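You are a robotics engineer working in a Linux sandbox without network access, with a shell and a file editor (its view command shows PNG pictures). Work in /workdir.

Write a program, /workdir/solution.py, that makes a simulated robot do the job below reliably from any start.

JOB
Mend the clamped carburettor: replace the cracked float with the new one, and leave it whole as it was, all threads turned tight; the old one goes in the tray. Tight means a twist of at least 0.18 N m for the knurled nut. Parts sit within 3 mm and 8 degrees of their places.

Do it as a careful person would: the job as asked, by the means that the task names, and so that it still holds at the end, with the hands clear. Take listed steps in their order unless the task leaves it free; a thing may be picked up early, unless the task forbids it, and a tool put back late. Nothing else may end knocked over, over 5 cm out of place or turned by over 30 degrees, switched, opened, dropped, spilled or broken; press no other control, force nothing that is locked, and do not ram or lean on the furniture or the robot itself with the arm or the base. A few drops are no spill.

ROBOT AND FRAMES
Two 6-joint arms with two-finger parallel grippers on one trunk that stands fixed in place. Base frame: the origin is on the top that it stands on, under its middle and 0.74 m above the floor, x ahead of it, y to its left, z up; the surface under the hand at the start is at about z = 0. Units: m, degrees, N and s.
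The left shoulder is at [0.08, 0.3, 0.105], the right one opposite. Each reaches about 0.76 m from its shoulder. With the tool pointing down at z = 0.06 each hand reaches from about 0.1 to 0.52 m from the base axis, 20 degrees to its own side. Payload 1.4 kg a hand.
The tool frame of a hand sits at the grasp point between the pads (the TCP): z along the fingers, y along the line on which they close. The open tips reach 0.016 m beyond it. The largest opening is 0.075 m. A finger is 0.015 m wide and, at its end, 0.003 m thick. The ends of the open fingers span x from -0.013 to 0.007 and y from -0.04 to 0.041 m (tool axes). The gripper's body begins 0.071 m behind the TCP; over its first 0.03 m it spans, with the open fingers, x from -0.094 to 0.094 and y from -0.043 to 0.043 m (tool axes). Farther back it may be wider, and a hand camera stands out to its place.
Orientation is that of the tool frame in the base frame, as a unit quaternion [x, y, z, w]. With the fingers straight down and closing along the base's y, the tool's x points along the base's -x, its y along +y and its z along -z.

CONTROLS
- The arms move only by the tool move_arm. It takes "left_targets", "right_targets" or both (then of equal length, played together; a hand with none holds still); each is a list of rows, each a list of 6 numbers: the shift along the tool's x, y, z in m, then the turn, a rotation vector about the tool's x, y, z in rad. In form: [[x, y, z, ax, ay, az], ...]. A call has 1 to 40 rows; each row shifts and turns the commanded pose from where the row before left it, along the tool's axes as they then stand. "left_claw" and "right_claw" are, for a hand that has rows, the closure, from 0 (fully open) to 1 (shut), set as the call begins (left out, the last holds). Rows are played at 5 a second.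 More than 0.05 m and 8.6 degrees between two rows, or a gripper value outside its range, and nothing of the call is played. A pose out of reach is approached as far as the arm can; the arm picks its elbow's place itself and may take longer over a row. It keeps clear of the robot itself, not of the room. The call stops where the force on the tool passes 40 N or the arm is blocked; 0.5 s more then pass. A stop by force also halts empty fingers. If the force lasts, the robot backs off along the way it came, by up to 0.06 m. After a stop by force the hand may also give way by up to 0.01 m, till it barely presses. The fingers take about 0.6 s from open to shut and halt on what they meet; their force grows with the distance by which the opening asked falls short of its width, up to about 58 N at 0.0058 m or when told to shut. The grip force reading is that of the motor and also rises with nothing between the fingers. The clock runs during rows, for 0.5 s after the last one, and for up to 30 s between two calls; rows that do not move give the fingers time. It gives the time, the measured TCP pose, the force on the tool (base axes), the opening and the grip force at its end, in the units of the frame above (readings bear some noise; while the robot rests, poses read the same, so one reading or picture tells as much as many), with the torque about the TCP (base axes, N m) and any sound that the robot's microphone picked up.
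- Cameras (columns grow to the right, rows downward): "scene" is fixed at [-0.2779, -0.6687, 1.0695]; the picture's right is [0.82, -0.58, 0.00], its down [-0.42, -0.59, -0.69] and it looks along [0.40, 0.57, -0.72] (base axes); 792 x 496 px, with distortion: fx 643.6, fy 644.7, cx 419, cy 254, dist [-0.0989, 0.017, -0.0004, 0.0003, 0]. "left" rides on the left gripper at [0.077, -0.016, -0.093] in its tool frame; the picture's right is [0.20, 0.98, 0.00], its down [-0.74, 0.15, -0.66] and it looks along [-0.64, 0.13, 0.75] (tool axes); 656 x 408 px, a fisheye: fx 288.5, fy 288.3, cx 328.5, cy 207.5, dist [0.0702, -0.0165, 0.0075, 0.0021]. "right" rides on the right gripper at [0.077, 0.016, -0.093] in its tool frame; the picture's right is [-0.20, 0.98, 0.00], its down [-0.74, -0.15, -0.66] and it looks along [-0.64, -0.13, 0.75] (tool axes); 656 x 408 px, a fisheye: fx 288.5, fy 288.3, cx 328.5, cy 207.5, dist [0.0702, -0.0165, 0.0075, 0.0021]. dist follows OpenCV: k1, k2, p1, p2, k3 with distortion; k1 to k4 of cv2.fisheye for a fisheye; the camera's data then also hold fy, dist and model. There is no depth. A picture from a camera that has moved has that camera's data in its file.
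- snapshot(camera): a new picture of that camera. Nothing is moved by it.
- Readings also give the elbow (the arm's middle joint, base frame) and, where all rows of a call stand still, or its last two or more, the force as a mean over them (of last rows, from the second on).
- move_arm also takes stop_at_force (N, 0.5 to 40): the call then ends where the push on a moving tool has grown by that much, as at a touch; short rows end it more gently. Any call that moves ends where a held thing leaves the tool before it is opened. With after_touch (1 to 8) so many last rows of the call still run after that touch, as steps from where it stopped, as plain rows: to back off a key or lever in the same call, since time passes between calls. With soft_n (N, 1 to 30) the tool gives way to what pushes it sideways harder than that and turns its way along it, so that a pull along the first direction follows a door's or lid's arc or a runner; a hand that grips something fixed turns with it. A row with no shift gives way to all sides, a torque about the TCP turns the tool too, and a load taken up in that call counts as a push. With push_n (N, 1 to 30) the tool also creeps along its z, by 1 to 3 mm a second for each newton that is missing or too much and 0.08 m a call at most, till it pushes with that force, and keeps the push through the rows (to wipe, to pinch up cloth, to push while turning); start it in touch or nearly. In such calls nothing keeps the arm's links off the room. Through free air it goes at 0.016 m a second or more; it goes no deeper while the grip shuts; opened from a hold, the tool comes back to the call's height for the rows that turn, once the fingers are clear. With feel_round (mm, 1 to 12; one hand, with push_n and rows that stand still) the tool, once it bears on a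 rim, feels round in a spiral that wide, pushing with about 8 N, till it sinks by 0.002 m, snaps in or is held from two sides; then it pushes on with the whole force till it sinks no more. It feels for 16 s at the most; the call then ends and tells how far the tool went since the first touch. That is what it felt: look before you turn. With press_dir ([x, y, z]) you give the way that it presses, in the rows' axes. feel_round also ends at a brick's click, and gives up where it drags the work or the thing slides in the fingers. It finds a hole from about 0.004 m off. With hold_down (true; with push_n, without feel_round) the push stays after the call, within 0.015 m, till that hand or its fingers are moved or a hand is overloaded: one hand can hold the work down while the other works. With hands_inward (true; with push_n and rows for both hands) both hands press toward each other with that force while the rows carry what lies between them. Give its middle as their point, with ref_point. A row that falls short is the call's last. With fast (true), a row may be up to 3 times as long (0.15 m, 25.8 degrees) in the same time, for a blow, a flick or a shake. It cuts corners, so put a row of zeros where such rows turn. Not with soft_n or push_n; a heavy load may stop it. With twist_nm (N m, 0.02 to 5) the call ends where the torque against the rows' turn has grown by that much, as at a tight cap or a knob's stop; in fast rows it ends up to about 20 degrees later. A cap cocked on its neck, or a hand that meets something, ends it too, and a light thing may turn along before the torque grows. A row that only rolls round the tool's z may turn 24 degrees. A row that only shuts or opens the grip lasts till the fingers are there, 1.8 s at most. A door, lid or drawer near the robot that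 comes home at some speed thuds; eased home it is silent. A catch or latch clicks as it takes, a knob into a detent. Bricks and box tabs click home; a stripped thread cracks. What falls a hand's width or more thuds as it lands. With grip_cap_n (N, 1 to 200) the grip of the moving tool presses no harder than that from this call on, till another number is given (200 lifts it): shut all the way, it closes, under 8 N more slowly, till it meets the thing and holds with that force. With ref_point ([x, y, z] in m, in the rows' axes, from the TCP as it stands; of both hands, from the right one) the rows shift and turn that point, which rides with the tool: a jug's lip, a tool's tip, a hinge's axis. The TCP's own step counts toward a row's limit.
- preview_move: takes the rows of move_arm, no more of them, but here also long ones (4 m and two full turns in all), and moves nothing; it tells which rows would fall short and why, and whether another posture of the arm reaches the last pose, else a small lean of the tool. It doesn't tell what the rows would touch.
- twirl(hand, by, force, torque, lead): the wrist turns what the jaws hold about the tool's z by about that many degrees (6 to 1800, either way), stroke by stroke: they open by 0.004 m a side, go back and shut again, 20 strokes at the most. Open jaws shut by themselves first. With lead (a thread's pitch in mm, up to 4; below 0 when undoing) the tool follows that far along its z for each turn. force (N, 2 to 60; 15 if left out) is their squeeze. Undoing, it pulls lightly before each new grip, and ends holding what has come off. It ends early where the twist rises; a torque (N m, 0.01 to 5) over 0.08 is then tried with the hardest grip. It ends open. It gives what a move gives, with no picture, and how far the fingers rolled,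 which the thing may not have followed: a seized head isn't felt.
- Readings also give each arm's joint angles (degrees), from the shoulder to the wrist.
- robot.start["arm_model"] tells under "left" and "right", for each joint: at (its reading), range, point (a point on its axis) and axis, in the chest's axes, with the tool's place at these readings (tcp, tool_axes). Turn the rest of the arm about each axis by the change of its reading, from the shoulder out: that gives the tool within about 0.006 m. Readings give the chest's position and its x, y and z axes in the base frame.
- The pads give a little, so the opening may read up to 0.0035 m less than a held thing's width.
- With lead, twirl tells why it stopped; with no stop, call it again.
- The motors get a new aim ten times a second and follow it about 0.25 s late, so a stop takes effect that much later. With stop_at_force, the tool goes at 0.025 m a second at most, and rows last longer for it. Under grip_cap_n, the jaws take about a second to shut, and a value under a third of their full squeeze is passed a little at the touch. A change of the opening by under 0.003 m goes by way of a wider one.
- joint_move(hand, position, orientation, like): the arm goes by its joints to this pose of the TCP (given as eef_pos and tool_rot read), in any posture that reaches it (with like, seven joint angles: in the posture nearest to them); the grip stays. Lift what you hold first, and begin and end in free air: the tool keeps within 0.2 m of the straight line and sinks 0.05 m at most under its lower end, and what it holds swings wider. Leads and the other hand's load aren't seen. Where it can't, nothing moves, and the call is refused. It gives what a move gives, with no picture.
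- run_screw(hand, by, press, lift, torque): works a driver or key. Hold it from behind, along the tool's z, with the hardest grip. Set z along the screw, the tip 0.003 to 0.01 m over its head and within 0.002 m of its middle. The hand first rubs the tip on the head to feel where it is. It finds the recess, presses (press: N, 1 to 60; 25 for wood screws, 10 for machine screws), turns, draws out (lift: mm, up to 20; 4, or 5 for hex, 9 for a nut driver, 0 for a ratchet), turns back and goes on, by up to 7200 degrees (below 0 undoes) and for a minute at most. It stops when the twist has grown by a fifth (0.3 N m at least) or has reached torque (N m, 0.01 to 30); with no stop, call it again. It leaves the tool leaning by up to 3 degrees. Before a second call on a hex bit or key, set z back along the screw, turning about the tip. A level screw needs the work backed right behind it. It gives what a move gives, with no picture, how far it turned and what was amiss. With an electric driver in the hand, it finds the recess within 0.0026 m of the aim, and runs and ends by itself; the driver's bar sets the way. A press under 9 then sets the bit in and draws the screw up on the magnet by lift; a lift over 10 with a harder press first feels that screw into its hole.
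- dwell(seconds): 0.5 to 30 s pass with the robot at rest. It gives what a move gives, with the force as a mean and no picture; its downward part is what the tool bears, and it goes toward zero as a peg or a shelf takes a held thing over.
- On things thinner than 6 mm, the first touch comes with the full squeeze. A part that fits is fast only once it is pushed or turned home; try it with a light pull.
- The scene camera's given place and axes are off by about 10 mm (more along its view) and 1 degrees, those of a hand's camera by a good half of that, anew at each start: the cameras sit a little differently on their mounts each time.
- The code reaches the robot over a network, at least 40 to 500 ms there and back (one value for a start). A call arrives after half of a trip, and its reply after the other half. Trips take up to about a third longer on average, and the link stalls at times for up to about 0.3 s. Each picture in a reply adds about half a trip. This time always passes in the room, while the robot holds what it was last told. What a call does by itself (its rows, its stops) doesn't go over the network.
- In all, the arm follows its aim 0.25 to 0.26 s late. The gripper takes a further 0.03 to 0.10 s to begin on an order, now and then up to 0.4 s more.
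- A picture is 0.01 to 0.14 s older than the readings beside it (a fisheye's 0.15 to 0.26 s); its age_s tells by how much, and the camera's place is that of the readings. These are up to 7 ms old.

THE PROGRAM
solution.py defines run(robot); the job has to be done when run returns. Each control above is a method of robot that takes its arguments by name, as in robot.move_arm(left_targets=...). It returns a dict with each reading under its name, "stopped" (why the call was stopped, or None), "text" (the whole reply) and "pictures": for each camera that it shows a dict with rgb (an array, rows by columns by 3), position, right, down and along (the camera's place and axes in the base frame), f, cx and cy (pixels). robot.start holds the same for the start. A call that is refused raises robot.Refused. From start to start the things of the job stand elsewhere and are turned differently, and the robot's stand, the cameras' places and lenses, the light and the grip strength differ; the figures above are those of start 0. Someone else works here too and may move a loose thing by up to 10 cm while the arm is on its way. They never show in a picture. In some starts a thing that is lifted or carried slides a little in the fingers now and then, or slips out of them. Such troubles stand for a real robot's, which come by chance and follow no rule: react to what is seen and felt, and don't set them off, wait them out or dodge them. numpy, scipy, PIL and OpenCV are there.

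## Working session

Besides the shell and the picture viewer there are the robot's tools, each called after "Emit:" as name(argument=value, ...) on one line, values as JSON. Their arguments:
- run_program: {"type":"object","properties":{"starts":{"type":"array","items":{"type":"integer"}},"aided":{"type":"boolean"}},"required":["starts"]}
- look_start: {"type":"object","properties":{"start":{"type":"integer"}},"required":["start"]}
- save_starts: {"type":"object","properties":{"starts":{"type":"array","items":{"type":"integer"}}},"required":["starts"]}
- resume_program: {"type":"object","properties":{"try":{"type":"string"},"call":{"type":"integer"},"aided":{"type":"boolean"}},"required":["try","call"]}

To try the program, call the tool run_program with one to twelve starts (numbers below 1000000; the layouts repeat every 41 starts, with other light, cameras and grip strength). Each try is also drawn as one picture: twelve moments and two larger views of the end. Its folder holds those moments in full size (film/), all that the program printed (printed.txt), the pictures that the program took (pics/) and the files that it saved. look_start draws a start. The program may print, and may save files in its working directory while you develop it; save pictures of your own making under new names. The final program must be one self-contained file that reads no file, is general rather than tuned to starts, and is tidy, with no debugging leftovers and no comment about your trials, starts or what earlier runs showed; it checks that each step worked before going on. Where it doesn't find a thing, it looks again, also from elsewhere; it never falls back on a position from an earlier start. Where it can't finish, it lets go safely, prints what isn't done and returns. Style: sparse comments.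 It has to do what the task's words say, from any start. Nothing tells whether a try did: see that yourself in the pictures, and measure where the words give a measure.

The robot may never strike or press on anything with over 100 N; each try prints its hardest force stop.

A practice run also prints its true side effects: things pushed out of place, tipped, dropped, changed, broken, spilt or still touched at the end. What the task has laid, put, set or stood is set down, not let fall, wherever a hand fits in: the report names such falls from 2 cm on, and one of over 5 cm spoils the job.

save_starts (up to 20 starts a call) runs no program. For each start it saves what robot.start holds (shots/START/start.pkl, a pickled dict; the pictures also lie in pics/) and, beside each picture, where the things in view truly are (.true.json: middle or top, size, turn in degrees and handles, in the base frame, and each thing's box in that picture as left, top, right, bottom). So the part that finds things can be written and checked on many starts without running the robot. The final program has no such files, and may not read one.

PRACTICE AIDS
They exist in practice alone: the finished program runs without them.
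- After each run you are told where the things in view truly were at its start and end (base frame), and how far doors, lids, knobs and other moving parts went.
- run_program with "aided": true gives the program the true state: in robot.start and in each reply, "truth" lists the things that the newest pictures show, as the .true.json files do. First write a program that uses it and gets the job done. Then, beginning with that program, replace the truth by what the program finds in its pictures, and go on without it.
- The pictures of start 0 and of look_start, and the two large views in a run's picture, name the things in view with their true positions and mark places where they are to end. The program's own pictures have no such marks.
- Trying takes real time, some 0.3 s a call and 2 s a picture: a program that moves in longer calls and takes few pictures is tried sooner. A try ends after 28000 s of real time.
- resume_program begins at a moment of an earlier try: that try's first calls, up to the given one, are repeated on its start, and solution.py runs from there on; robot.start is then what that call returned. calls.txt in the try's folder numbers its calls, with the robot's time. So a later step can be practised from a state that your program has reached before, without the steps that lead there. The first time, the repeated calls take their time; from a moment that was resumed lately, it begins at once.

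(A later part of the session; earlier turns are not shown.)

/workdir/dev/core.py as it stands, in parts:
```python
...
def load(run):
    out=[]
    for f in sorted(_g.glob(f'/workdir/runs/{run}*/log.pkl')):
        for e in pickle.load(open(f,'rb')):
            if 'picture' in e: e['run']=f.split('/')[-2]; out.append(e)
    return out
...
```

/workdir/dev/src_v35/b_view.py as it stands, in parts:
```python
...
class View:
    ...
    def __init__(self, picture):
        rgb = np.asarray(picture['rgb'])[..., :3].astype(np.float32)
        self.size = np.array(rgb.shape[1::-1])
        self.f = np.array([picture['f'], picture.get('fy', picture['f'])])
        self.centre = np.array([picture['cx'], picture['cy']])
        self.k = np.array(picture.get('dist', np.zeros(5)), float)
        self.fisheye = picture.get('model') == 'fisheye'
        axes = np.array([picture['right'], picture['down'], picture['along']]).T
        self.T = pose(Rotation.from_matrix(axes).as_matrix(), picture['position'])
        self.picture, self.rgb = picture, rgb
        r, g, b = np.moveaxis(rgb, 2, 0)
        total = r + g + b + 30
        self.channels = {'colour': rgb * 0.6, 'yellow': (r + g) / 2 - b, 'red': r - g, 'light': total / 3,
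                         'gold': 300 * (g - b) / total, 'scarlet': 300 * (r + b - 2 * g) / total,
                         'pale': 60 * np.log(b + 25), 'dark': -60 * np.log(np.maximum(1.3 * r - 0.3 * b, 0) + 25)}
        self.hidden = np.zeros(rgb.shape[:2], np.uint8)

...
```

Emit:
run_program(starts=[100,101,102,103,104,105,106,107,108,109], aided=false)

```text
start 100: the program ran to its end; ended at 527 s after 244 calls; force stops 0; side effects: none; picture: runs/046_start100/film.png
truly, at the start (base frame, m): clamped carburettor middle [0.2, 0.003, 0.053], turned -119.0 degrees; new float middle [0.193, 0.191, 0.011], turned 85.0 degrees; float cup middle [0.2, 0.003, 0.083], turned -119.0 degrees; knurled nut middle [0.2, 0.003, 0.107], turned -119.0 degrees; scrap top [0.213, -0.255, 0.004], turned -89.0 degrees; choke knob middle [0.448, -0.318, 0.054], slid to 0.0 (shut 0.0, open 0.013); pilot jet middle [0.495, -0.315, 0.083], turned -70.0 degrees; idle screw middle [0.483, -0.352, 0.079], turned to 180.0 degrees (shut 0.0, open 540.0); throttle lever middle [0.47, -0.343, 0.047], turned to -0.0 degrees (shut 0.0, open 75.0); stripped carburettor middle [0.493, -0.308, 0.046], turned -70.0 degrees; oily cotton waste middle [0.367, -0.234, 0.016]; carburettor leaflet middle [0.419, 0.222, 0.133], turned -86.0 degrees; bowl screw middle [0.51, -0.189, 0.003], turned 72.0 degrees; bowl screw middle [0.56, -0.237, 0.003], turned 9.0 degrees; twin float middle [0.554, -0.201, 0.009], turned -67.0 degrees; plunger nut middle [0.528, -0.164, 0.006], turned -125.0 degrees
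truly, at the end (base frame, m): clamped carburettor middle [0.201, 0.003, 0.053], turned -119.0 degrees; float cup middle [0.201, 0.003, 0.083], turned 134.0 degrees; knurled nut middle [0.201, 0.003, 0.107], turned -163.0 degrees; cracked float middle [0.215, -0.257, 0.015], turned 133.0 degrees; scrap top [0.213, -0.255, 0.004], turned -89.0 degrees; pebble middle [0.212, 0.447, 0.002], turned -40.0 degrees; sweet wrapper middle [0.233, 0.459, 0.0], its own corners [[0.211, 0.456, 0.0], [0.249, 0.445, 0.0], [0.255, 0.462, 0.0], [0.216, 0.474, 0.0]], 100% lying open; big screwdriver middle [0.307, -0.461, 0.013], turned 33.0 degrees; tray middle [0.213, -0.255, 0.012], turned -89.0 degrees; oily cotton waste middle [0.367, -0.234, 0.016]; choke knob middle [0.448, -0.318, 0.054], slid to 0.0 (shut 0.0, open 0.013); throttle lever middle [0.47, -0.343, 0.047], turned to -0.0 degrees (shut 0.0, open 75.0); idle screw middle [0.483, -0.352, 0.079], turned to 180.0 degrees (shut 0.0, open 540.0); carburettor leaflet middle [0.419, 0.222, 0.133], turned -86.0 degrees; pilot jet middle [0.495, -0.315, 0.083], turned -70.0 degrees; stripped carburettor middle [0.493, -0.308, 0.046], turned -70.0 degrees
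truly, parts that move: choke knob slides from 0 (shut) to 13 (open) mm: 0 at the start, 0 to 0 on the way, 0 at the end; idle screw turns from 0 (shut) to 540 (open) degrees: 180 at the start, 180 to 180 on the way, 180 at the end; throttle lever turns from 0 (shut) to 75 (open) degrees: -0 at the start, -0 to -0 on the way, -0 at the end
The nut took a twist of 0.35 N m.
Done.

start 101: the program ran to its end; ended at 458 s after 248 calls; force stops 0; side effects: none; picture: runs/046_start101/film.png
truly, at the start (base frame, m): clamped carburettor middle [0.249, 0.025, 0.053], turned -88.0 degrees; new float middle [0.21, 0.14, 0.011], turned 69.0 degrees; float cup middle [0.249, 0.025, 0.083], turned -88.0 degrees; knurled nut middle [0.249, 0.025, 0.107], turned -88.0 degrees; scrap top [0.178, -0.12, 0.004], turned -100.0 degrees; idle screw middle [0.483, -0.252, 0.079], turned to 180.0 degrees (shut 0.0, open 540.0); choke knob middle [0.448, -0.218, 0.054], slid to 0.0 (shut 0.0, open 0.013); throttle lever middle [0.47, -0.243, 0.047], turned to -0.0 degrees (shut 0.0, open 75.0); carburettor leaflet middle [0.416, 0.369, 0.133], turned -75.0 degrees; stripped carburettor middle [0.493, -0.208, 0.046], turned -70.0 degrees; oily cotton waste middle [0.367, -0.134, 0.016]; float pin middle [0.553, -0.324, 0.001], turned -37.0 degrees; jet needle middle [0.57, -0.289, 0.001], turned -44.0 degrees; big screwdriver middle [0.307, -0.361, 0.013], turned 33.0 degrees; fallen leaf middle [0.484, -0.452, 0.001], turned -120.0 degrees; float bowl middle [0.572, -0.396, 0.02], turned -48.0 degrees
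truly, at the end (base frame, m): clamped carburettor middle [0.249, 0.025, 0.053], turned -89.0 degrees; float cup middle [0.248, 0.026, 0.083], turned -100.0 degrees; knurled nut middle [0.249, 0.025, 0.107], turned 34.0 degrees; cracked float middle [0.185, -0.122, 0.015], turned -76.0 degrees; scrap top [0.178, -0.12, 0.004], turned -100.0 degrees; big screwdriver middle [0.307, -0.361, 0.013], turned 33.0 degrees; pebble middle [0.212, 0.547, 0.002], turned -40.0 degrees; sweet wrapper middle [0.233, 0.559, 0.0], its own corners [[0.211, 0.556, 0.0], [0.249, 0.545, 0.0], [0.255, 0.562, 0.0], [0.216, 0.574, 0.0]], 100% lying open; carburettor leaflet middle [0.416, 0.369, 0.133], turned -75.0 degrees; tray middle [0.178, -0.12, 0.012], turned -100.0 degrees; fallen leaf middle [0.484, -0.452, 0.001], turned -120.0 degrees; choke knob middle [0.448, -0.218, 0.054], slid to 0.0 (shut 0.0, open 0.013); idle screw middle [0.483, -0.252, 0.079], turned to 180.0 degrees (shut 0.0, open 540.0); throttle lever middle [0.47, -0.243, 0.047], turned to -0.0 degrees (shut 0.0, open 75.0); oily cotton waste middle [0.367, -0.134, 0.016]; pilot jet middle [0.495, -0.215, 0.083], turned -70.0 degrees
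truly, parts that move: idle screw turns from 0 (shut) to 540 (open) degrees: 180 at the start, 180 to 180 on the way, 180 at the end; choke knob slides from 0 (shut) to 13 (open) mm: 0 at the start, 0 to 0 on the way, 0 at the end; throttle lever turns from 0 (shut) to 75 (open) degrees: -0 at the start, -0 to -0 on the way, -0 at the end
The nut took a twist of 0.38 N m.
Done.

start 102: the program ran to its end; ended at 440 s after 229 calls; force stops 0; side effects: none; picture: runs/046_start102/film.png
truly, at the start (base frame, m): clamped carburettor middle [0.146, 0.043, 0.053], turned -58.0 degrees; new float middle [0.248, 0.197, 0.011], turned -26.0 degrees; float cup middle [0.146, 0.043, 0.083], turned -58.0 degrees; knurled nut middle [0.146, 0.043, 0.107], turned -58.0 degrees; scrap top [0.178, -0.145, 0.004], turned -84.0 degrees; idle screw middle [0.483, -0.252, 0.079], turned to 180.0 degrees (shut 0.0, open 540.0); choke knob middle [0.448, -0.218, 0.054], slid to 0.0 (shut 0.0, open 0.013); throttle lever middle [0.47, -0.243, 0.047], turned to -0.0 degrees (shut 0.0, open 75.0); carburettor leaflet middle [0.429, 0.351, 0.133], turned -89.0 degrees; stripped carburettor middle [0.493, -0.208, 0.046], turned -70.0 degrees; oily cotton waste middle [0.367, -0.134, 0.016]; float pin middle [0.553, -0.324, 0.001], turned -37.0 degrees; jet needle middle [0.57, -0.289, 0.001], turned -44.0 degrees; big screwdriver middle [0.307, -0.361, 0.013], turned 33.0 degrees; fallen leaf middle [0.484, -0.452, 0.001], turned -120.0 degrees; float bowl middle [0.572, -0.396, 0.02], turned -48.0 degrees
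truly, at the end (base frame, m): clamped carburettor middle [0.146, 0.043, 0.053], turned -58.0 degrees; float cup middle [0.146, 0.043, 0.083], turned -12.0 degrees; knurled nut middle [0.146, 0.043, 0.107], turned 110.0 degrees; cracked float middle [0.184, -0.145, 0.015], turned -1.0 degrees; scrap top [0.178, -0.145, 0.004], turned -84.0 degrees; big screwdriver middle [0.307, -0.361, 0.013], turned 33.0 degrees; pebble middle [0.212, 0.547, 0.002], turned -40.0 degrees; sweet wrapper middle [0.233, 0.559, 0.0], its own corners [[0.211, 0.556, 0.0], [0.249, 0.545, 0.0], [0.255, 0.562, 0.0], [0.216, 0.574, 0.0]], 100% lying open; carburettor leaflet middle [0.429, 0.351, 0.133], turned -89.0 degrees; tray middle [0.178, -0.145, 0.012], turned -84.0 degrees; choke knob middle [0.448, -0.218, 0.054], slid to 0.0 (shut 0.0, open 0.013); idle screw middle [0.483, -0.252, 0.079], turned to 180.0 degrees (shut 0.0, open 540.0); throttle lever middle [0.47, -0.243, 0.047], turned to -0.0 degrees (shut 0.0, open 75.0); fallen leaf middle [0.484, -0.452, 0.001], turned -120.0 degrees; oily cotton waste middle [0.367, -0.134, 0.016]; pilot jet middle [0.495, -0.215, 0.083], turned -70.0 degrees
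truly, parts that move: idle screw turns from 0 (shut) to 540 (open) degrees: 180 at the start, 180 to 180 on the way, 180 at the end; choke knob slides from 0 (shut) to 13 (open) mm: 0 at the start, 0 to 0 on the way, 0 at the end; throttle lever turns from 0 (shut) to 75 (open) degrees: -0 at the start, -0 to -0 on the way, -0 at the end
The nut took a twist of 0.36 N m.
Done.

start 103: the program ran to its end; ended at 571 s after 246 calls; force stops 0; side effects: none; picture: runs/046_start103/film.png
truly, at the start (base frame, m): clamped carburettor middle [0.237, 0.001, 0.053], turned -34.0 degrees; new float middle [0.248, 0.183, 0.011], turned 167.0 degrees; float cup middle [0.237, 0.001, 0.083], turned -34.0 degrees; knurled nut middle [0.237, 0.001, 0.107], turned -34.0 degrees; scrap top [0.229, -0.24, 0.004], turned -90.0 degrees; choke knob middle [0.448, -0.318, 0.054], slid to 0.0 (shut 0.0, open 0.013); pilot jet middle [0.495, -0.315, 0.083], turned -70.0 degrees; idle screw middle [0.483, -0.352, 0.079], turned to 180.0 degrees (shut 0.0, open 540.0); throttle lever middle [0.47, -0.343, 0.047], turned to -0.0 degrees (shut 0.0, open 75.0); oily cotton waste middle [0.367, -0.234, 0.016]; stripped carburettor middle [0.493, -0.308, 0.046], turned -70.0 degrees; carburettor leaflet middle [0.432, 0.236, 0.133], turned -90.0 degrees; bowl screw middle [0.51, -0.189, 0.003], turned 72.0 degrees; bowl screw middle [0.56, -0.237, 0.003], turned 9.0 degrees; tray middle [0.229, -0.24, 0.012], turned -90.0 degrees; twin float middle [0.554, -0.201, 0.009], turned -67.0 degrees
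truly, at the end (base frame, m): clamped carburettor middle [0.237, 0.001, 0.053], turned -34.0 degrees; float cup middle [0.236, 0.001, 0.083], turned 43.0 degrees; knurled nut middle [0.237, 0.001, 0.107], turned -38.0 degrees; cracked float middle [0.235, -0.241, 0.015], turned -16.0 degrees; scrap top [0.229, -0.24, 0.004], turned -90.0 degrees; pebble middle [0.212, 0.447, 0.002], turned -40.0 degrees; sweet wrapper middle [0.233, 0.459, 0.0], its own corners [[0.211, 0.456, 0.0], [0.249, 0.445, 0.0], [0.255, 0.462, 0.0], [0.216, 0.474, 0.0]], 100% lying open; big screwdriver middle [0.307, -0.461, 0.013], turned 33.0 degrees; tray middle [0.229, -0.24, 0.012], turned -90.0 degrees; oily cotton waste middle [0.367, -0.234, 0.016]; choke knob middle [0.448, -0.318, 0.054], slid to 0.0 (shut 0.0, open 0.013); throttle lever middle [0.47, -0.343, 0.047], turned to -0.0 degrees (shut 0.0, open 75.0); fallen leaf middle [0.02, 0.63, 0.002], turned 153.0 degrees; idle screw middle [0.483, -0.352, 0.079], turned to 180.0 degrees (shut 0.0, open 540.0); carburettor leaflet middle [0.432, 0.236, 0.133], turned -90.0 degrees; pilot jet middle [0.495, -0.315, 0.083], turned -70.0 degrees
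truly, parts that move: choke knob slides from 0 (shut) to 13 (open) mm: 0 at the start, 0 to 0 on the way, 0 at the end; idle screw turns from 0 (shut) to 540 (open) degrees: 180 at the start, 180 to 180 on the way, 180 at the end; throttle lever turns from 0 (shut) to 75 (open) degrees: -0 at the start, -0 to -0 on the way, -0 at the end
The nut took a twist of 0.35 N m.
Done.

start 104: the program ran to its end; ended at 462 s after 240 calls; force stops 0; side effects: none; picture: runs/046_start104/film.png
truly, at the start (base frame, m): clamped carburettor middle [0.189, -0.011, 0.053], turned -74.0 degrees; new float middle [0.197, 0.208, 0.011], turned 38.0 degrees; float cup middle [0.189, -0.011, 0.083], turned -74.0 degrees; knurled nut middle [0.189, -0.011, 0.107], turned -74.0 degrees; scrap top [0.215, -0.232, 0.004], turned -85.0 degrees; choke knob middle [0.448, -0.318, 0.054], slid to 0.0 (shut 0.0, open 0.013); pilot jet middle [0.495, -0.315, 0.083], turned -70.0 degrees; idle screw middle [0.483, -0.352, 0.079], turned to 180.0 degrees (shut 0.0, open 540.0); throttle lever middle [0.47, -0.343, 0.047], turned to -0.0 degrees (shut 0.0, open 75.0); stripped carburettor middle [0.493, -0.308, 0.046], turned -70.0 degrees; oily cotton waste middle [0.367, -0.234, 0.016]; carburettor leaflet middle [0.434, 0.242, 0.133], turned -83.0 degrees; bowl screw middle [0.51, -0.189, 0.003], turned 72.0 degrees; bowl screw middle [0.56, -0.237, 0.003], turned 9.0 degrees; twin float middle [0.554, -0.201, 0.009], turned -67.0 degrees; plunger nut middle [0.528, -0.164, 0.006], turned -125.0 degrees
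truly, at the end (base frame, m): clamped carburettor middle [0.189, -0.011, 0.053], turned -74.0 degrees; new float middle [0.188, -0.011, 0.077], turned -63.0 degrees; float cup middle [0.189, -0.011, 0.083], turned -123.0 degrees; knurled nut middle [0.189, -0.011, 0.107], turned -110.0 degrees; cracked float middle [0.215, -0.231, 0.015], turned -176.0 degrees; scrap top [0.215, -0.232, 0.004], turned -85.0 degrees; pebble middle [0.212, 0.447, 0.002], turned -40.0 degrees; sweet wrapper middle [0.233, 0.459, 0.0], its own corners [[0.211, 0.456, 0.0], [0.249, 0.445, 0.0], [0.255, 0.462, 0.0], [0.216, 0.474, 0.0]], 100% lying open; big screwdriver middle [0.307, -0.461, 0.013], turned 33.0 degrees; tray middle [0.215, -0.232, 0.012], turned -85.0 degrees; oily cotton waste middle [0.367, -0.234, 0.016]; choke knob middle [0.448, -0.318, 0.054], slid to 0.0 (shut 0.0, open 0.013); carburettor leaflet middle [0.434, 0.242, 0.133], turned -83.0 degrees; throttle lever middle [0.47, -0.343, 0.047], turned to -0.0 degrees (shut 0.0, open 75.0); idle screw middle [0.483, -0.352, 0.079], turned to 180.0 degrees (shut 0.0, open 540.0); fallen leaf middle [0.02, 0.63, 0.002], turned 153.0 degrees
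truly, parts that move: choke knob slides from 0 (shut) to 13 (open) mm: 0 at the start, 0 to 0 on the way, 0 at the end; idle screw turns from 0 (shut) to 540 (open) degrees: 180 at the start, 180 to 180 on the way, 180 at the end; throttle lever turns from 0 (shut) to 75 (open) degrees: -0 at the start, -0 to -0 on the way, -0 at the end
The nut took a twist of 0.36 N m.
Done.

start 105: the program ran to its end; ended at 535 s after 280 calls; force stops 0; side effects: none; picture: runs/046_start105/film.png
truly, at the start (base frame, m): clamped carburettor middle [0.191, 0.149, 0.053], turned -73.0 degrees; new float middle [0.203, -0.031, 0.011], turned -177.0 degrees; float cup middle [0.191, 0.149, 0.083], turned -73.0 degrees; knurled nut middle [0.191, 0.149, 0.107], turned -73.0 degrees; scrap top [0.202, -0.196, 0.004], turned -98.0 degrees; oily cotton waste middle [0.367, -0.334, 0.016]; choke knob middle [0.448, -0.418, 0.054], slid to 0.0 (shut 0.0, open 0.013); bowl screw middle [0.51, -0.289, 0.003], turned 72.0 degrees; sweet wrapper middle [0.233, 0.359, 0.0], its own corners [[0.211, 0.356, 0.0], [0.249, 0.345, 0.0], [0.255, 0.362, 0.0], [0.216, 0.374, 0.0]], 100% lying open; stripped carburettor middle [0.493, -0.408, 0.046], turned -70.0 degrees; pebble middle [0.212, 0.347, 0.002], turned -40.0 degrees; plunger nut middle [0.528, -0.264, 0.006], turned -125.0 degrees; throttle lever middle [0.47, -0.443, 0.047], turned to -0.0 degrees (shut 0.0, open 75.0); idle screw middle [0.483, -0.452, 0.079], turned to 180.0 degrees (shut 0.0, open 540.0); twin float middle [0.554, -0.301, 0.009], turned -67.0 degrees; carburettor leaflet middle [0.414, 0.128, 0.133], turned -88.0 degrees
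truly, at the end (base frame, m): clamped carburettor middle [0.191, 0.149, 0.053], turned -73.0 degrees; float cup middle [0.191, 0.149, 0.083], turned -69.0 degrees; knurled nut middle [0.191, 0.149, 0.107], turned 77.0 degrees; cracked float middle [0.205, -0.198, 0.015], turned 161.0 degrees; scrap top [0.202, -0.196, 0.004], turned -98.0 degrees; pebble middle [0.212, 0.347, 0.002], turned -40.0 degrees; sweet wrapper middle [0.233, 0.359, 0.0], its own corners [[0.211, 0.356, 0.0], [0.249, 0.345, 0.0], [0.255, 0.362, 0.0], [0.216, 0.374, 0.0]], 100% lying open; oily cotton waste middle [0.367, -0.334, 0.016]; big screwdriver middle [0.307, -0.561, 0.013], turned 33.0 degrees; tray middle [0.202, -0.196, 0.012], turned -98.0 degrees; choke knob middle [0.448, -0.418, 0.054], slid to 0.0 (shut 0.0, open 0.013); throttle lever middle [0.47, -0.443, 0.047], turned to -0.0 degrees (shut 0.0, open 75.0); idle screw middle [0.483, -0.452, 0.079], turned to 180.0 degrees (shut 0.0, open 540.0); stripped carburettor middle [0.493, -0.408, 0.046], turned -70.0 degrees; carburettor leaflet middle [0.414, 0.128, 0.133], turned -88.0 degrees; bowl screw middle [0.51, -0.289, 0.003], turned 72.0 degrees
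truly, parts that move: choke knob slides from 0 (shut) to 13 (open) mm: 0 at the start, 0 to 0 on the way, 0 at the end; throttle lever turns from 0 (shut) to 75 (open) degrees: -0 at the start, -0 to -0 on the way, -0 at the end; idle screw turns from 0 (shut) to 540 (open) degrees: 180 at the start, 180 to 180 on the way, 180 at the end
Trying again: the new float has been moved.
The nut took a twist of 0.36 N m.
Done.

start 106: the program ran to its end; ended at 484 s after 244 calls; force stops 0; side effects: none; picture: runs/046_start106/film.png
truly, at the start (base frame, m): clamped carburettor middle [0.207, -0.067, 0.053], turned -34.0 degrees; new float middle [0.253, 0.1, 0.011], turned 75.0 degrees; float cup middle [0.207, -0.067, 0.083], turned -34.0 degrees; knurled nut middle [0.207, -0.067, 0.107], turned -34.0 degrees; scrap top [0.213, -0.241, 0.004], turned -75.0 degrees; oily cotton waste middle [0.367, -0.284, 0.016]; stripped carburettor middle [0.493, -0.358, 0.046], turned -70.0 degrees; throttle lever middle [0.47, -0.393, 0.047], turned to -0.0 degrees (shut 0.0, open 75.0); bowl screw middle [0.51, -0.239, 0.003], turned 72.0 degrees; carburettor leaflet middle [0.428, 0.164, 0.133], turned -85.0 degrees; sweet wrapper middle [0.233, 0.409, 0.0], its own corners [[0.211, 0.406, 0.0], [0.249, 0.395, 0.0], [0.255, 0.412, 0.0], [0.216, 0.424, 0.0]], 100% lying open; pebble middle [0.212, 0.397, 0.002], turned -40.0 degrees; plunger nut middle [0.528, -0.214, 0.006], turned -125.0 degrees; twin float middle [0.554, -0.251, 0.009], turned -67.0 degrees; bowl screw middle [0.56, -0.287, 0.003], turned 9.0 degrees; tray middle [0.213, -0.241, 0.012], turned -75.0 degrees
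truly, at the end (base frame, m): clamped carburettor middle [0.207, -0.067, 0.053], turned -34.0 degrees; new float middle [0.208, -0.067, 0.077], turned 127.0 degrees; float cup middle [0.208, -0.067, 0.083], turned -35.0 degrees; knurled nut middle [0.207, -0.067, 0.107], turned 152.0 degrees; cracked float middle [0.215, -0.244, 0.015], turned -136.0 degrees; scrap top [0.213, -0.241, 0.004], turned -75.0 degrees; pebble middle [0.212, 0.397, 0.002], turned -40.0 degrees; sweet wrapper middle [0.233, 0.409, 0.0], its own corners [[0.211, 0.406, 0.0], [0.249, 0.395, 0.0], [0.255, 0.412, 0.0], [0.216, 0.424, 0.0]], 100% lying open; big screwdriver middle [0.307, -0.511, 0.013], turned 33.0 degrees; tray middle [0.213, -0.241, 0.012], turned -75.0 degrees; oily cotton waste middle [0.367, -0.284, 0.016]; choke knob middle [0.448, -0.368, 0.054], slid to 0.0 (shut 0.0, open 0.013); throttle lever middle [0.47, -0.393, 0.047], turned to -0.0 degrees (shut 0.0, open 75.0); idle screw middle [0.483, -0.402, 0.079], turned to 180.0 degrees (shut 0.0, open 540.0); pilot jet middle [0.495, -0.365, 0.083], turned -70.0 degrees; stripped carburettor middle [0.493, -0.358, 0.046], turned -70.0 degrees
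truly, parts that move: throttle lever turns from 0 (shut) to 75 (open) degrees: -0 at the start, -0 to -0 on the way, -0 at the end; choke knob slides from 0 (shut) to 13 (open) mm: 0 at the start, 0 to 0 on the way, 0 at the end; idle screw turns from 0 (shut) to 540 (open) degrees: 180 at the start, 180 to 180 on the way, 180 at the end
The nut took a twist of 0.37 N m.
Done.

start 107: the program ran to its end; ended at 559 s after 239 calls; force stops 0; side effects: none; picture: runs/046_start107/film.png
truly, at the start (base frame, m): clamped carburettor middle [0.155, -0.145, 0.053], turned -92.0 degrees; new float middle [0.191, -0.008, 0.011], turned 48.0 degrees; float cup middle [0.155, -0.145, 0.083], turned -92.0 degrees; knurled nut middle [0.155, -0.145, 0.107], turned -92.0 degrees; scrap top [0.332, -0.194, 0.004], turned 143.0 degrees; oily cotton waste middle [0.367, -0.334, 0.016]; carburettor leaflet middle [0.404, 0.166, 0.133], turned -90.0 degrees; choke knob middle [0.448, -0.418, 0.054], slid to 0.0 (shut 0.0, open 0.013); bowl screw middle [0.51, -0.289, 0.003], turned 72.0 degrees; tray middle [0.332, -0.194, 0.012], turned 143.0 degrees; stripped carburettor middle [0.493, -0.408, 0.046], turned -70.0 degrees; plunger nut middle [0.528, -0.264, 0.006], turned -125.0 degrees; throttle lever middle [0.47, -0.443, 0.047], turned to -0.0 degrees (shut 0.0, open 75.0); sweet wrapper middle [0.233, 0.359, 0.0], its own corners [[0.211, 0.356, 0.0], [0.249, 0.345, 0.0], [0.255, 0.362, 0.0], [0.216, 0.374, 0.0]], 100% lying open; pebble middle [0.212, 0.347, 0.002], turned -40.0 degrees; twin float middle [0.554, -0.301, 0.009], turned -67.0 degrees
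truly, at the end (base frame, m): clamped carburettor middle [0.155, -0.145, 0.053], turned -92.0 degrees; new float middle [0.155, -0.146, 0.077], turned 40.0 degrees; float cup middle [0.155, -0.145, 0.083], turned -125.0 degrees; knurled nut middle [0.155, -0.145, 0.107], turned -105.0 degrees; cracked float middle [0.334, -0.194, 0.015], turned -127.0 degrees; scrap top [0.332, -0.194, 0.004], turned 143.0 degrees; pebble middle [0.212, 0.347, 0.002], turned -40.0 degrees; sweet wrapper middle [0.233, 0.359, 0.0], its own corners [[0.211, 0.356, 0.0], [0.249, 0.345, 0.0], [0.255, 0.362, 0.0], [0.216, 0.374, 0.0]], 100% lying open; oily cotton waste middle [0.367, -0.334, 0.016]; big screwdriver middle [0.307, -0.561, 0.013], turned 33.0 degrees; fallen leaf middle [0.02, 0.53, 0.002], turned 153.0 degrees; choke knob middle [0.448, -0.418, 0.054], slid to 0.0 (shut 0.0, open 0.013); tray middle [0.332, -0.194, 0.012], turned 143.0 degrees; throttle lever middle [0.47, -0.443, 0.047], turned to -0.0 degrees (shut 0.0, open 75.0); idle screw middle [0.483, -0.452, 0.079], turned to 180.0 degrees (shut 0.0, open 540.0); pilot jet middle [0.495, -0.415, 0.083], turned -70.0 degrees
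truly, parts that move: choke knob slides from 0 (shut) to 13 (open) mm: 0 at the start, 0 to 0 on the way, 0 at the end; throttle lever turns from 0 (shut) to 75 (open) degrees: -0 at the start, -0 to -0 on the way, -0 at the end; idle screw turns from 0 (shut) to 540 (open) degrees: 180 at the start, 180 to 180 on the way, 180 at the end
The nut took a twist of 0.37 N m.
Done.

start 108: the program ran to its end; ended at 451 s after 233 calls; force stops 0; side effects: none; picture: runs/046_start108/film.png
truly, at the start (base frame, m): clamped carburettor middle [0.184, 0.084, 0.053], turned -91.0 degrees; new float middle [0.176, 0.224, 0.011], turned 47.0 degrees; float cup middle [0.184, 0.084, 0.083], turned -91.0 degrees; knurled nut middle [0.184, 0.084, 0.107], turned -91.0 degrees; scrap top [0.235, -0.081, 0.004], turned 86.0 degrees; idle screw middle [0.433, -0.302, 0.079], turned to 180.0 degrees (shut 0.0, open 540.0); pilot jet middle [0.445, -0.265, 0.083], turned -70.0 degrees; choke knob middle [0.398, -0.268, 0.054], slid to 0.0 (shut 0.0, open 0.013); throttle lever middle [0.42, -0.293, 0.047], turned to -0.0 degrees (shut 0.0, open 75.0); stripped carburettor middle [0.443, -0.258, 0.046], turned -70.0 degrees; sweet wrapper middle [0.183, 0.509, 0.0], its own corners [[0.161, 0.506, 0.0], [0.199, 0.495, 0.0], [0.205, 0.512, 0.0], [0.166, 0.524, 0.0]], 100% lying open; pebble middle [0.162, 0.497, 0.002], turned -40.0 degrees; oily cotton waste middle [0.317, -0.184, 0.016]; jet needle middle [0.52, -0.339, 0.001], turned -44.0 degrees; float pin middle [0.503, -0.374, 0.001], turned -37.0 degrees; carburettor leaflet middle [0.372, 0.32, 0.133], turned -84.0 degrees
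truly, at the end (base frame, m): clamped carburettor middle [0.184, 0.084, 0.053], turned -91.0 degrees; float cup middle [0.185, 0.084, 0.083], turned 13.0 degrees; knurled nut middle [0.184, 0.084, 0.107], turned -86.0 degrees; cracked float middle [0.236, -0.083, 0.015], turned -94.0 degrees; scrap top [0.235, -0.081, 0.004], turned 86.0 degrees; big screwdriver middle [0.257, -0.411, 0.013], turned 33.0 degrees; carburettor leaflet middle [0.372, 0.32, 0.133], turned -84.0 degrees; choke knob middle [0.398, -0.268, 0.054], slid to 0.0 (shut 0.0, open 0.013); idle screw middle [0.433, -0.302, 0.079], turned to 180.0 degrees (shut 0.0, open 540.0); throttle lever middle [0.42, -0.293, 0.047], turned to -0.0 degrees (shut 0.0, open 75.0); oily cotton waste middle [0.317, -0.184, 0.016]; pilot jet middle [0.445, -0.265, 0.083], turned -70.0 degrees; stripped carburettor middle [0.443, -0.258, 0.046], turned -70.0 degrees; tray middle [0.235, -0.081, 0.012], turned 86.0 degrees; float pin middle [0.503, -0.374, 0.001], turned -37.0 degrees; float bowl middle [0.522, -0.446, 0.02], turned -48.0 degrees
truly, parts that move: idle screw turns from 0 (shut) to 540 (open) degrees: 180 at the start, 180 to 180 on the way, 180 at the end; choke knob slides from 0 (shut) to 13 (open) mm: 0 at the start, 0 to 0 on the way, 0 at the end; throttle lever turns from 0 (shut) to 75 (open) degrees: -0 at the start, -0 to -0 on the way, -0 at the end
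The nut took a twist of 0.37 N m.
Done.

start 109: the program ran to its end; ended at 549 s after 266 calls; force stops 0; side effects: none; picture: runs/046_start109/film.png
truly, at the start (base frame, m): clamped carburettor middle [0.107, 0.143, 0.053], turned -77.0 degrees; new float middle [0.322, 0.04, 0.011], turned -35.0 degrees; float cup middle [0.107, 0.143, 0.083], turned -77.0 degrees; knurled nut middle [0.107, 0.143, 0.107], turned -77.0 degrees; scrap top [0.227, -0.158, 0.004], turned -63.0 degrees; idle screw middle [0.483, -0.252, 0.079], turned to 180.0 degrees (shut 0.0, open 540.0); choke knob middle [0.448, -0.218, 0.054], slid to 0.0 (shut 0.0, open 0.013); throttle lever middle [0.47, -0.243, 0.047], turned to -0.0 degrees (shut 0.0, open 75.0); pebble middle [0.212, 0.547, 0.002], turned -40.0 degrees; stripped carburettor middle [0.493, -0.208, 0.046], turned -70.0 degrees; sweet wrapper middle [0.233, 0.559, 0.0], its own corners [[0.211, 0.556, 0.0], [0.249, 0.545, 0.0], [0.255, 0.562, 0.0], [0.216, 0.574, 0.0]], 100% lying open; oily cotton waste middle [0.367, -0.134, 0.016]; carburettor leaflet middle [0.379, 0.312, 0.133], turned -88.0 degrees; float pin middle [0.553, -0.324, 0.001], turned -37.0 degrees; big screwdriver middle [0.307, -0.361, 0.013], turned 33.0 degrees; jet needle middle [0.57, -0.289, 0.001], turned -44.0 degrees
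truly, at the end (base frame, m): clamped carburettor middle [0.106, 0.144, 0.053], turned -77.0 degrees; float cup middle [0.107, 0.144, 0.083], turned 91.0 degrees; knurled nut middle [0.106, 0.144, 0.107], turned -84.0 degrees; cracked float middle [0.224, -0.159, 0.015], turned -161.0 degrees; scrap top [0.227, -0.158, 0.004], turned -63.0 degrees; big screwdriver middle [0.307, -0.361, 0.013], turned 33.0 degrees; pebble middle [0.212, 0.547, 0.002], turned -40.0 degrees; carburettor leaflet middle [0.379, 0.312, 0.133], turned -88.0 degrees; sweet wrapper middle [0.233, 0.559, 0.0], its own corners [[0.211, 0.556, 0.0], [0.249, 0.545, 0.0], [0.255, 0.562, 0.0], [0.216, 0.574, 0.0]], 100% lying open; tray middle [0.227, -0.158, 0.012], turned -63.0 degrees; fallen leaf middle [0.484, -0.452, 0.001], turned -120.0 degrees; choke knob middle [0.448, -0.218, 0.054], slid to 0.0 (shut 0.0, open 0.013); idle screw middle [0.483, -0.252, 0.079], turned to 180.0 degrees (shut 0.0, open 540.0); throttle lever middle [0.47, -0.243, 0.047], turned to -0.0 degrees (shut 0.0, open 75.0); oily cotton waste middle [0.367, -0.134, 0.016]; pilot jet middle [0.495, -0.215, 0.083], turned -70.0 degrees
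truly, parts that move: idle screw turns from 0 (shut) to 540 (open) degrees: 180 at the start, 180 to 180 on the way, 180 at the end; choke knob slides from 0 (shut) to 13 (open) mm: 0 at the start, 0 to 0 on the way, 0 at the end; throttle lever turns from 0 (shut) to 75 (open) degrees: -0 at the start, -0 to -0 on the way, -0 at the end
The nut took a twist of 0.36 N m.
Done.
```

```bash
cd /workdir; cp solution.py dev/solution_v35.py; ls runs/046_start100 runs/046_start100/film; ls runs/046_start100/pics | wc -l; cat dev/mp.py; grep -n "" runs/046_start100/calls.txt | sed -n 1,20p
```

```text
runs/046_start100:
calls.txt
film
film.png
pics
printed.txt
solution.py

runs/046_start100/film:
00_0s.png
01_19s.png
02_47s.png
03_75s.png
04_102s.png
05_134s.png
06_185s.png
07_231s.png
08_288s.png
09_355s.png
10_440s.png
11_527s.png
66
import sys,cv2,numpy as np,glob
# mp.py run pic... -> /tmp/m.png
d=glob.glob('/workdir/runs/'+sys.argv[1])[0]; ims=[]
for a in sys.argv[2:]:
    im=cv2.resize(cv2.imread(glob.glob(f'{d}/pics/{int(a):03d}_*.png')[0]),(656,408)); cv2.putText(im,a,(5,20),0,.6,(0,0,255),2); ims.append(im)
while len(ims)%2: ims.append(ims[0]*0)
cv2.imwrite('/tmp/m.png',np.vstack([np.hstack(ims[i:i+2]) for i in range(0,len(ims),2)]))
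1:1 0.9 s preview_move
2:2 3.9 s move_arm
3:3 4.2 s preview_move
4:4 7.3 s move_arm
5:5 7.6 s snapshot
6:6 8.6 s preview_move
7:7 14.0 s move_arm
8:8 14.2 s snapshot
9:9 16.4 s preview_move
10:10 18.8 s move_arm
11:11 19.1 s snapshot
12:12 19.6 s preview_move
13:13 24.9 s move_arm
14:14 25.1 s snapshot
15:15 28.1 s move_arm
16:16 29.7 s move_arm
17:17 32.9 s move_arm
18:18 36.7 s move_arm
19:19 38.5 s move_arm
20:20 40.3 s move_arm
```

View /workdir/runs/046_start100/film.png

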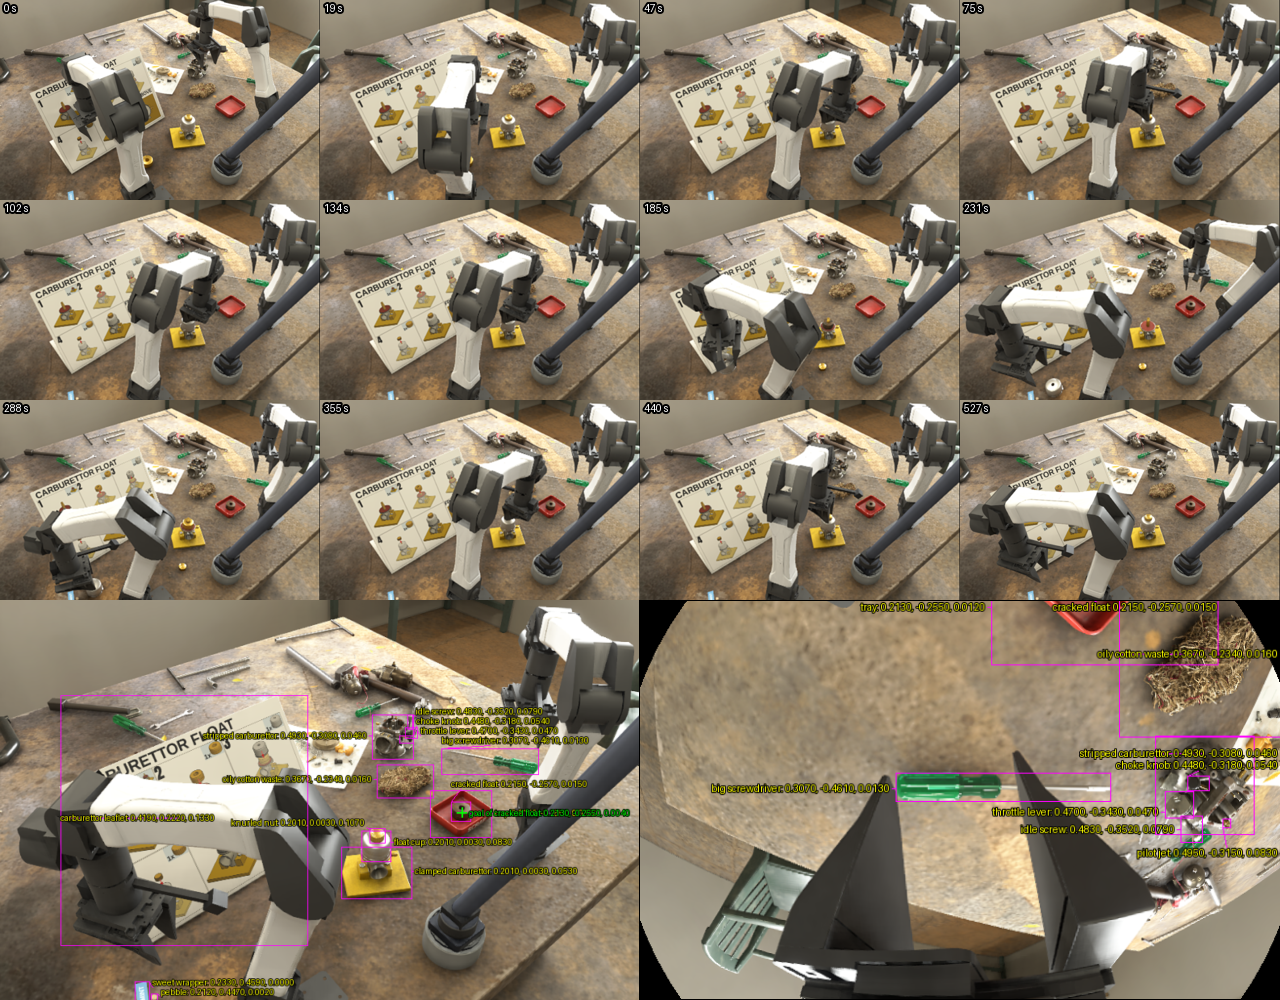

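```bash
cd /workdir; cat > dev/vf.py <<'EOF'
import sys,cv2,numpy as np,glob,json
# crops round the carburettor in the later film frames
C={100:(0.2,0.003),101:(0.249,0.025),102:(0.146,0.043),103:(0.237,0.001),104:(0.189,-0.011),105:(0.191,0.149),106:(0.207,-0.067),107:(0.155,-0.145),108:(0.184,0.084),109:(0.107,0.143)}
rows=[]
for s,xy in C.items():
    d=f'runs/046_start{s}'
    js=sorted(glob.glob(d+'/pics/*scene*.json'))
    j=json.load(open(js[0]))
    p=np.array([*xy,0.07])-np.array(j['position'])
    x,y,z=[p@np.array(j[k]) for k in('right','down','along')]
    u,v=int(j['cx']+j['f']*x/z),int(j['cy']+j['f']*y/z)
    row=[]
    for f in sorted(glob.glob(d+'/film/*.png'))[5:]:
        im=cv2.imread(f); k=im.shape[1]/792
        im=cv2.resize(im,None,fx=1/k,fy=1/k)
        im=cv2.copyMakeBorder(im,60,60,60,60,0)
        c=cv2.resize(im[v+20:v+100,u+20:u+100],(150,150),interpolation=cv2.INTER_CUBIC)
        cv2.putText(c,f"{s} {f.split('_')[-1][:-4]}",(2,12),0,.45,(0,255,255),1); row.append(c)
    rows.append(np.hstack(row))
cv2.imwrite('/tmp/m.png',np.vstack(rows))
EOF
ls runs/046_start101/pics | head; timeout 60 python dev/vf.py
```

```text
000_left.json
000_left.png
000_right.json
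000_right.png
000_scene.json
000_scene.png
006_scene.json
006_scene.png
010_left.json
010_left.png
```

View /tmp/m.png

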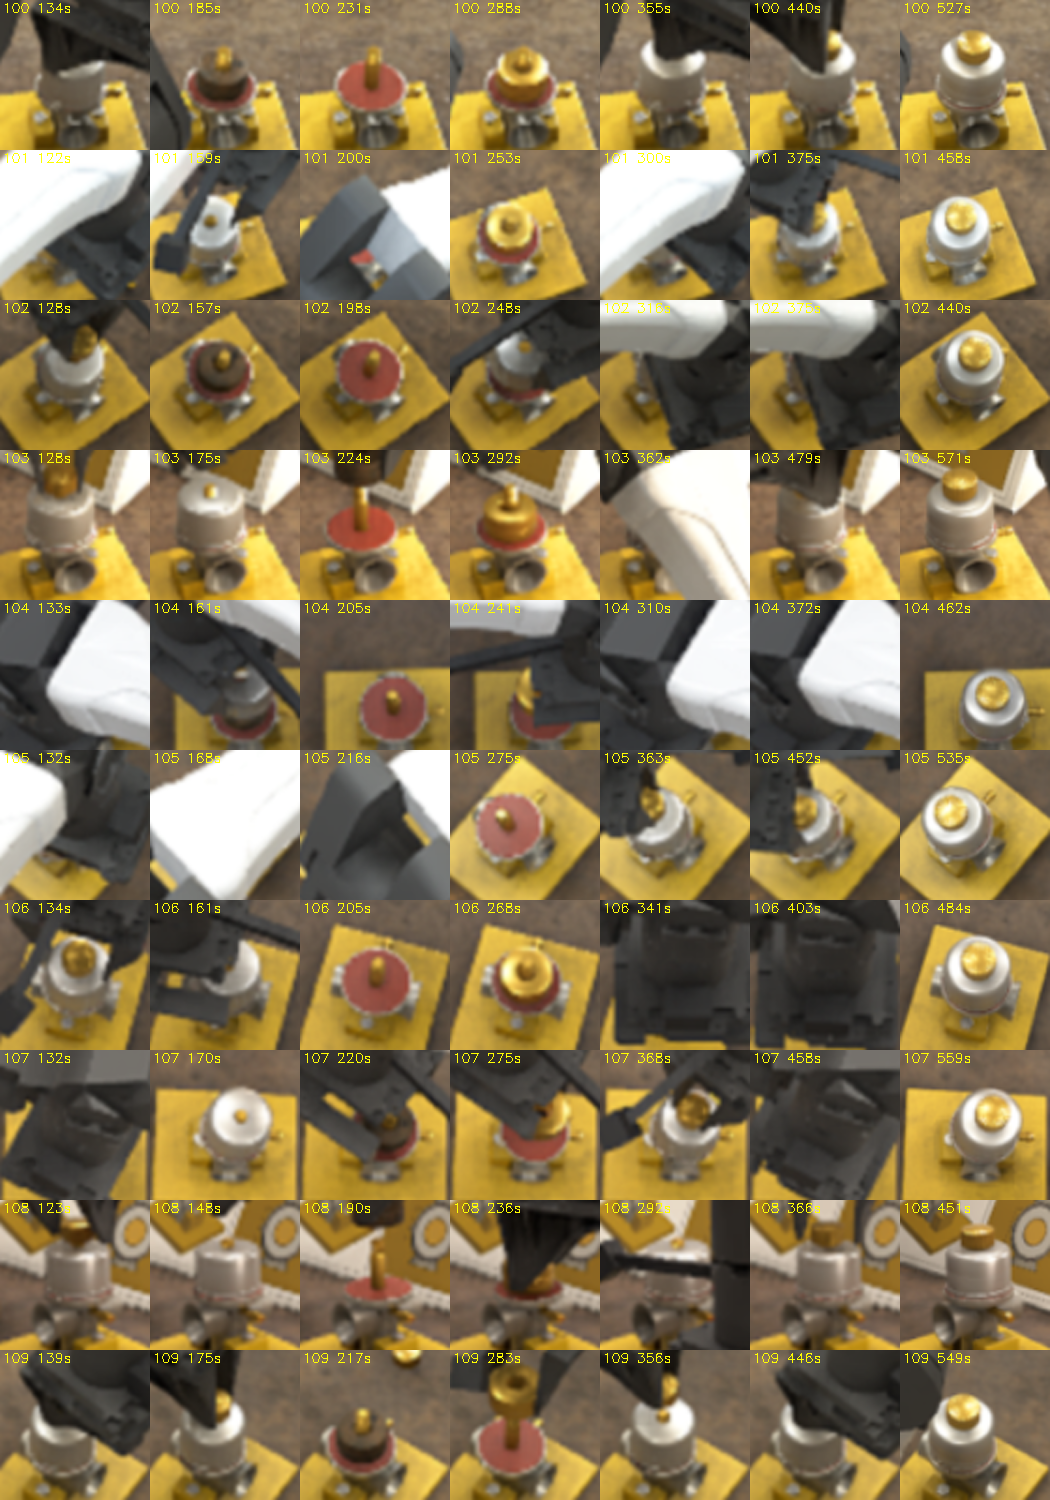

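```bash
cd /workdir; cat > dev/vg.py <<'EOF'
import sys,cv2,numpy as np,glob,json,os
C={102:(0.146,0.043,205,250),105:(0.191,0.149,275,345),109:(0.107,0.143,280,345)}
rows=[]
for s,(x,y,t0,t1) in C.items():
    d=f'runs/046_start{s}'
    T={int(l.split()[0]):float(l.split()[1]) for l in open(d+'/calls.txt') if l[0].isdigit()}
    row=[]
    for f in sorted(glob.glob(d+'/pics/*.png')):
        n=int(os.path.basename(f)[:3])
        if 'scene' in f or not t0<T.get(n,0)<t1: continue
        j=json.load(open(f[:-4]+'.json'))
        p=np.array([x,y,0.08])-np.array(j['position'])
        if np.linalg.norm(p)>0.25: continue
        q=np.array([p@np.array(j[k]) for k in('right','down','along')])
        r=np.hypot(q[0],q[1]); th=np.arctan2(r,q[2])
        u,v=int(j['cx']+j['f']*th*q[0]/r),int(j['cy']+j['f']*th*q[1]/r)
        if not(0<u<656 and 0<v<408): continue
        im=cv2.copyMakeBorder(cv2.imread(f),90,90,90,90,0)
        c=im[v:v+180,u:u+180].copy(); cv2.putText(c,f"{s} #{n} {T[n]:.0f}s",(2,12),0,.45,(0,255,255),1); row.append(c)
    row=row[:7]
    while len(row)<7: row.append(np.zeros((180,180,3),np.uint8))
    rows.append(np.hstack(row))
cv2.imwrite('/tmp/m.png',np.vstack(rows))
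EOF
timeout 60 python dev/vg.py; diff runs/046_start100/solution.py solution.py && echo same
```

```text
same
```

View /tmp/m.png

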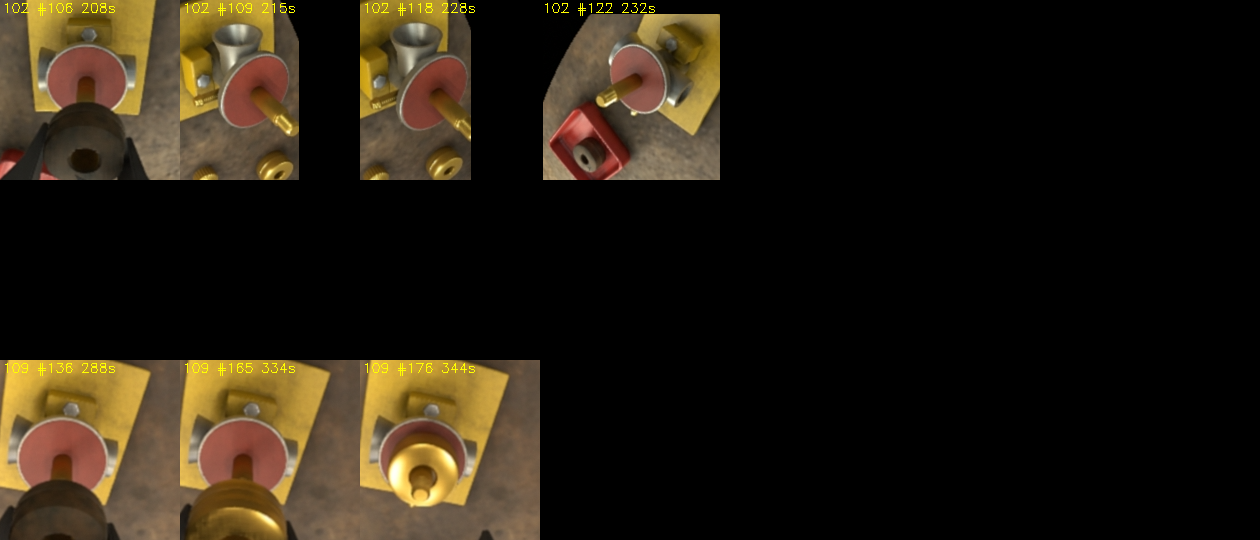

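```bash
cd /workdir; sed -i 's/^C=.*/C={102:(0.146,0.043,233,345),105:(0.191,0.149,345,470),109:(0.107,0.143,330,450)}/' dev/vg.py; timeout 60 python dev/vg.py; tail -1 runs/046_start102/calls.txt
```

```text
229 440.1 s move_arm
```

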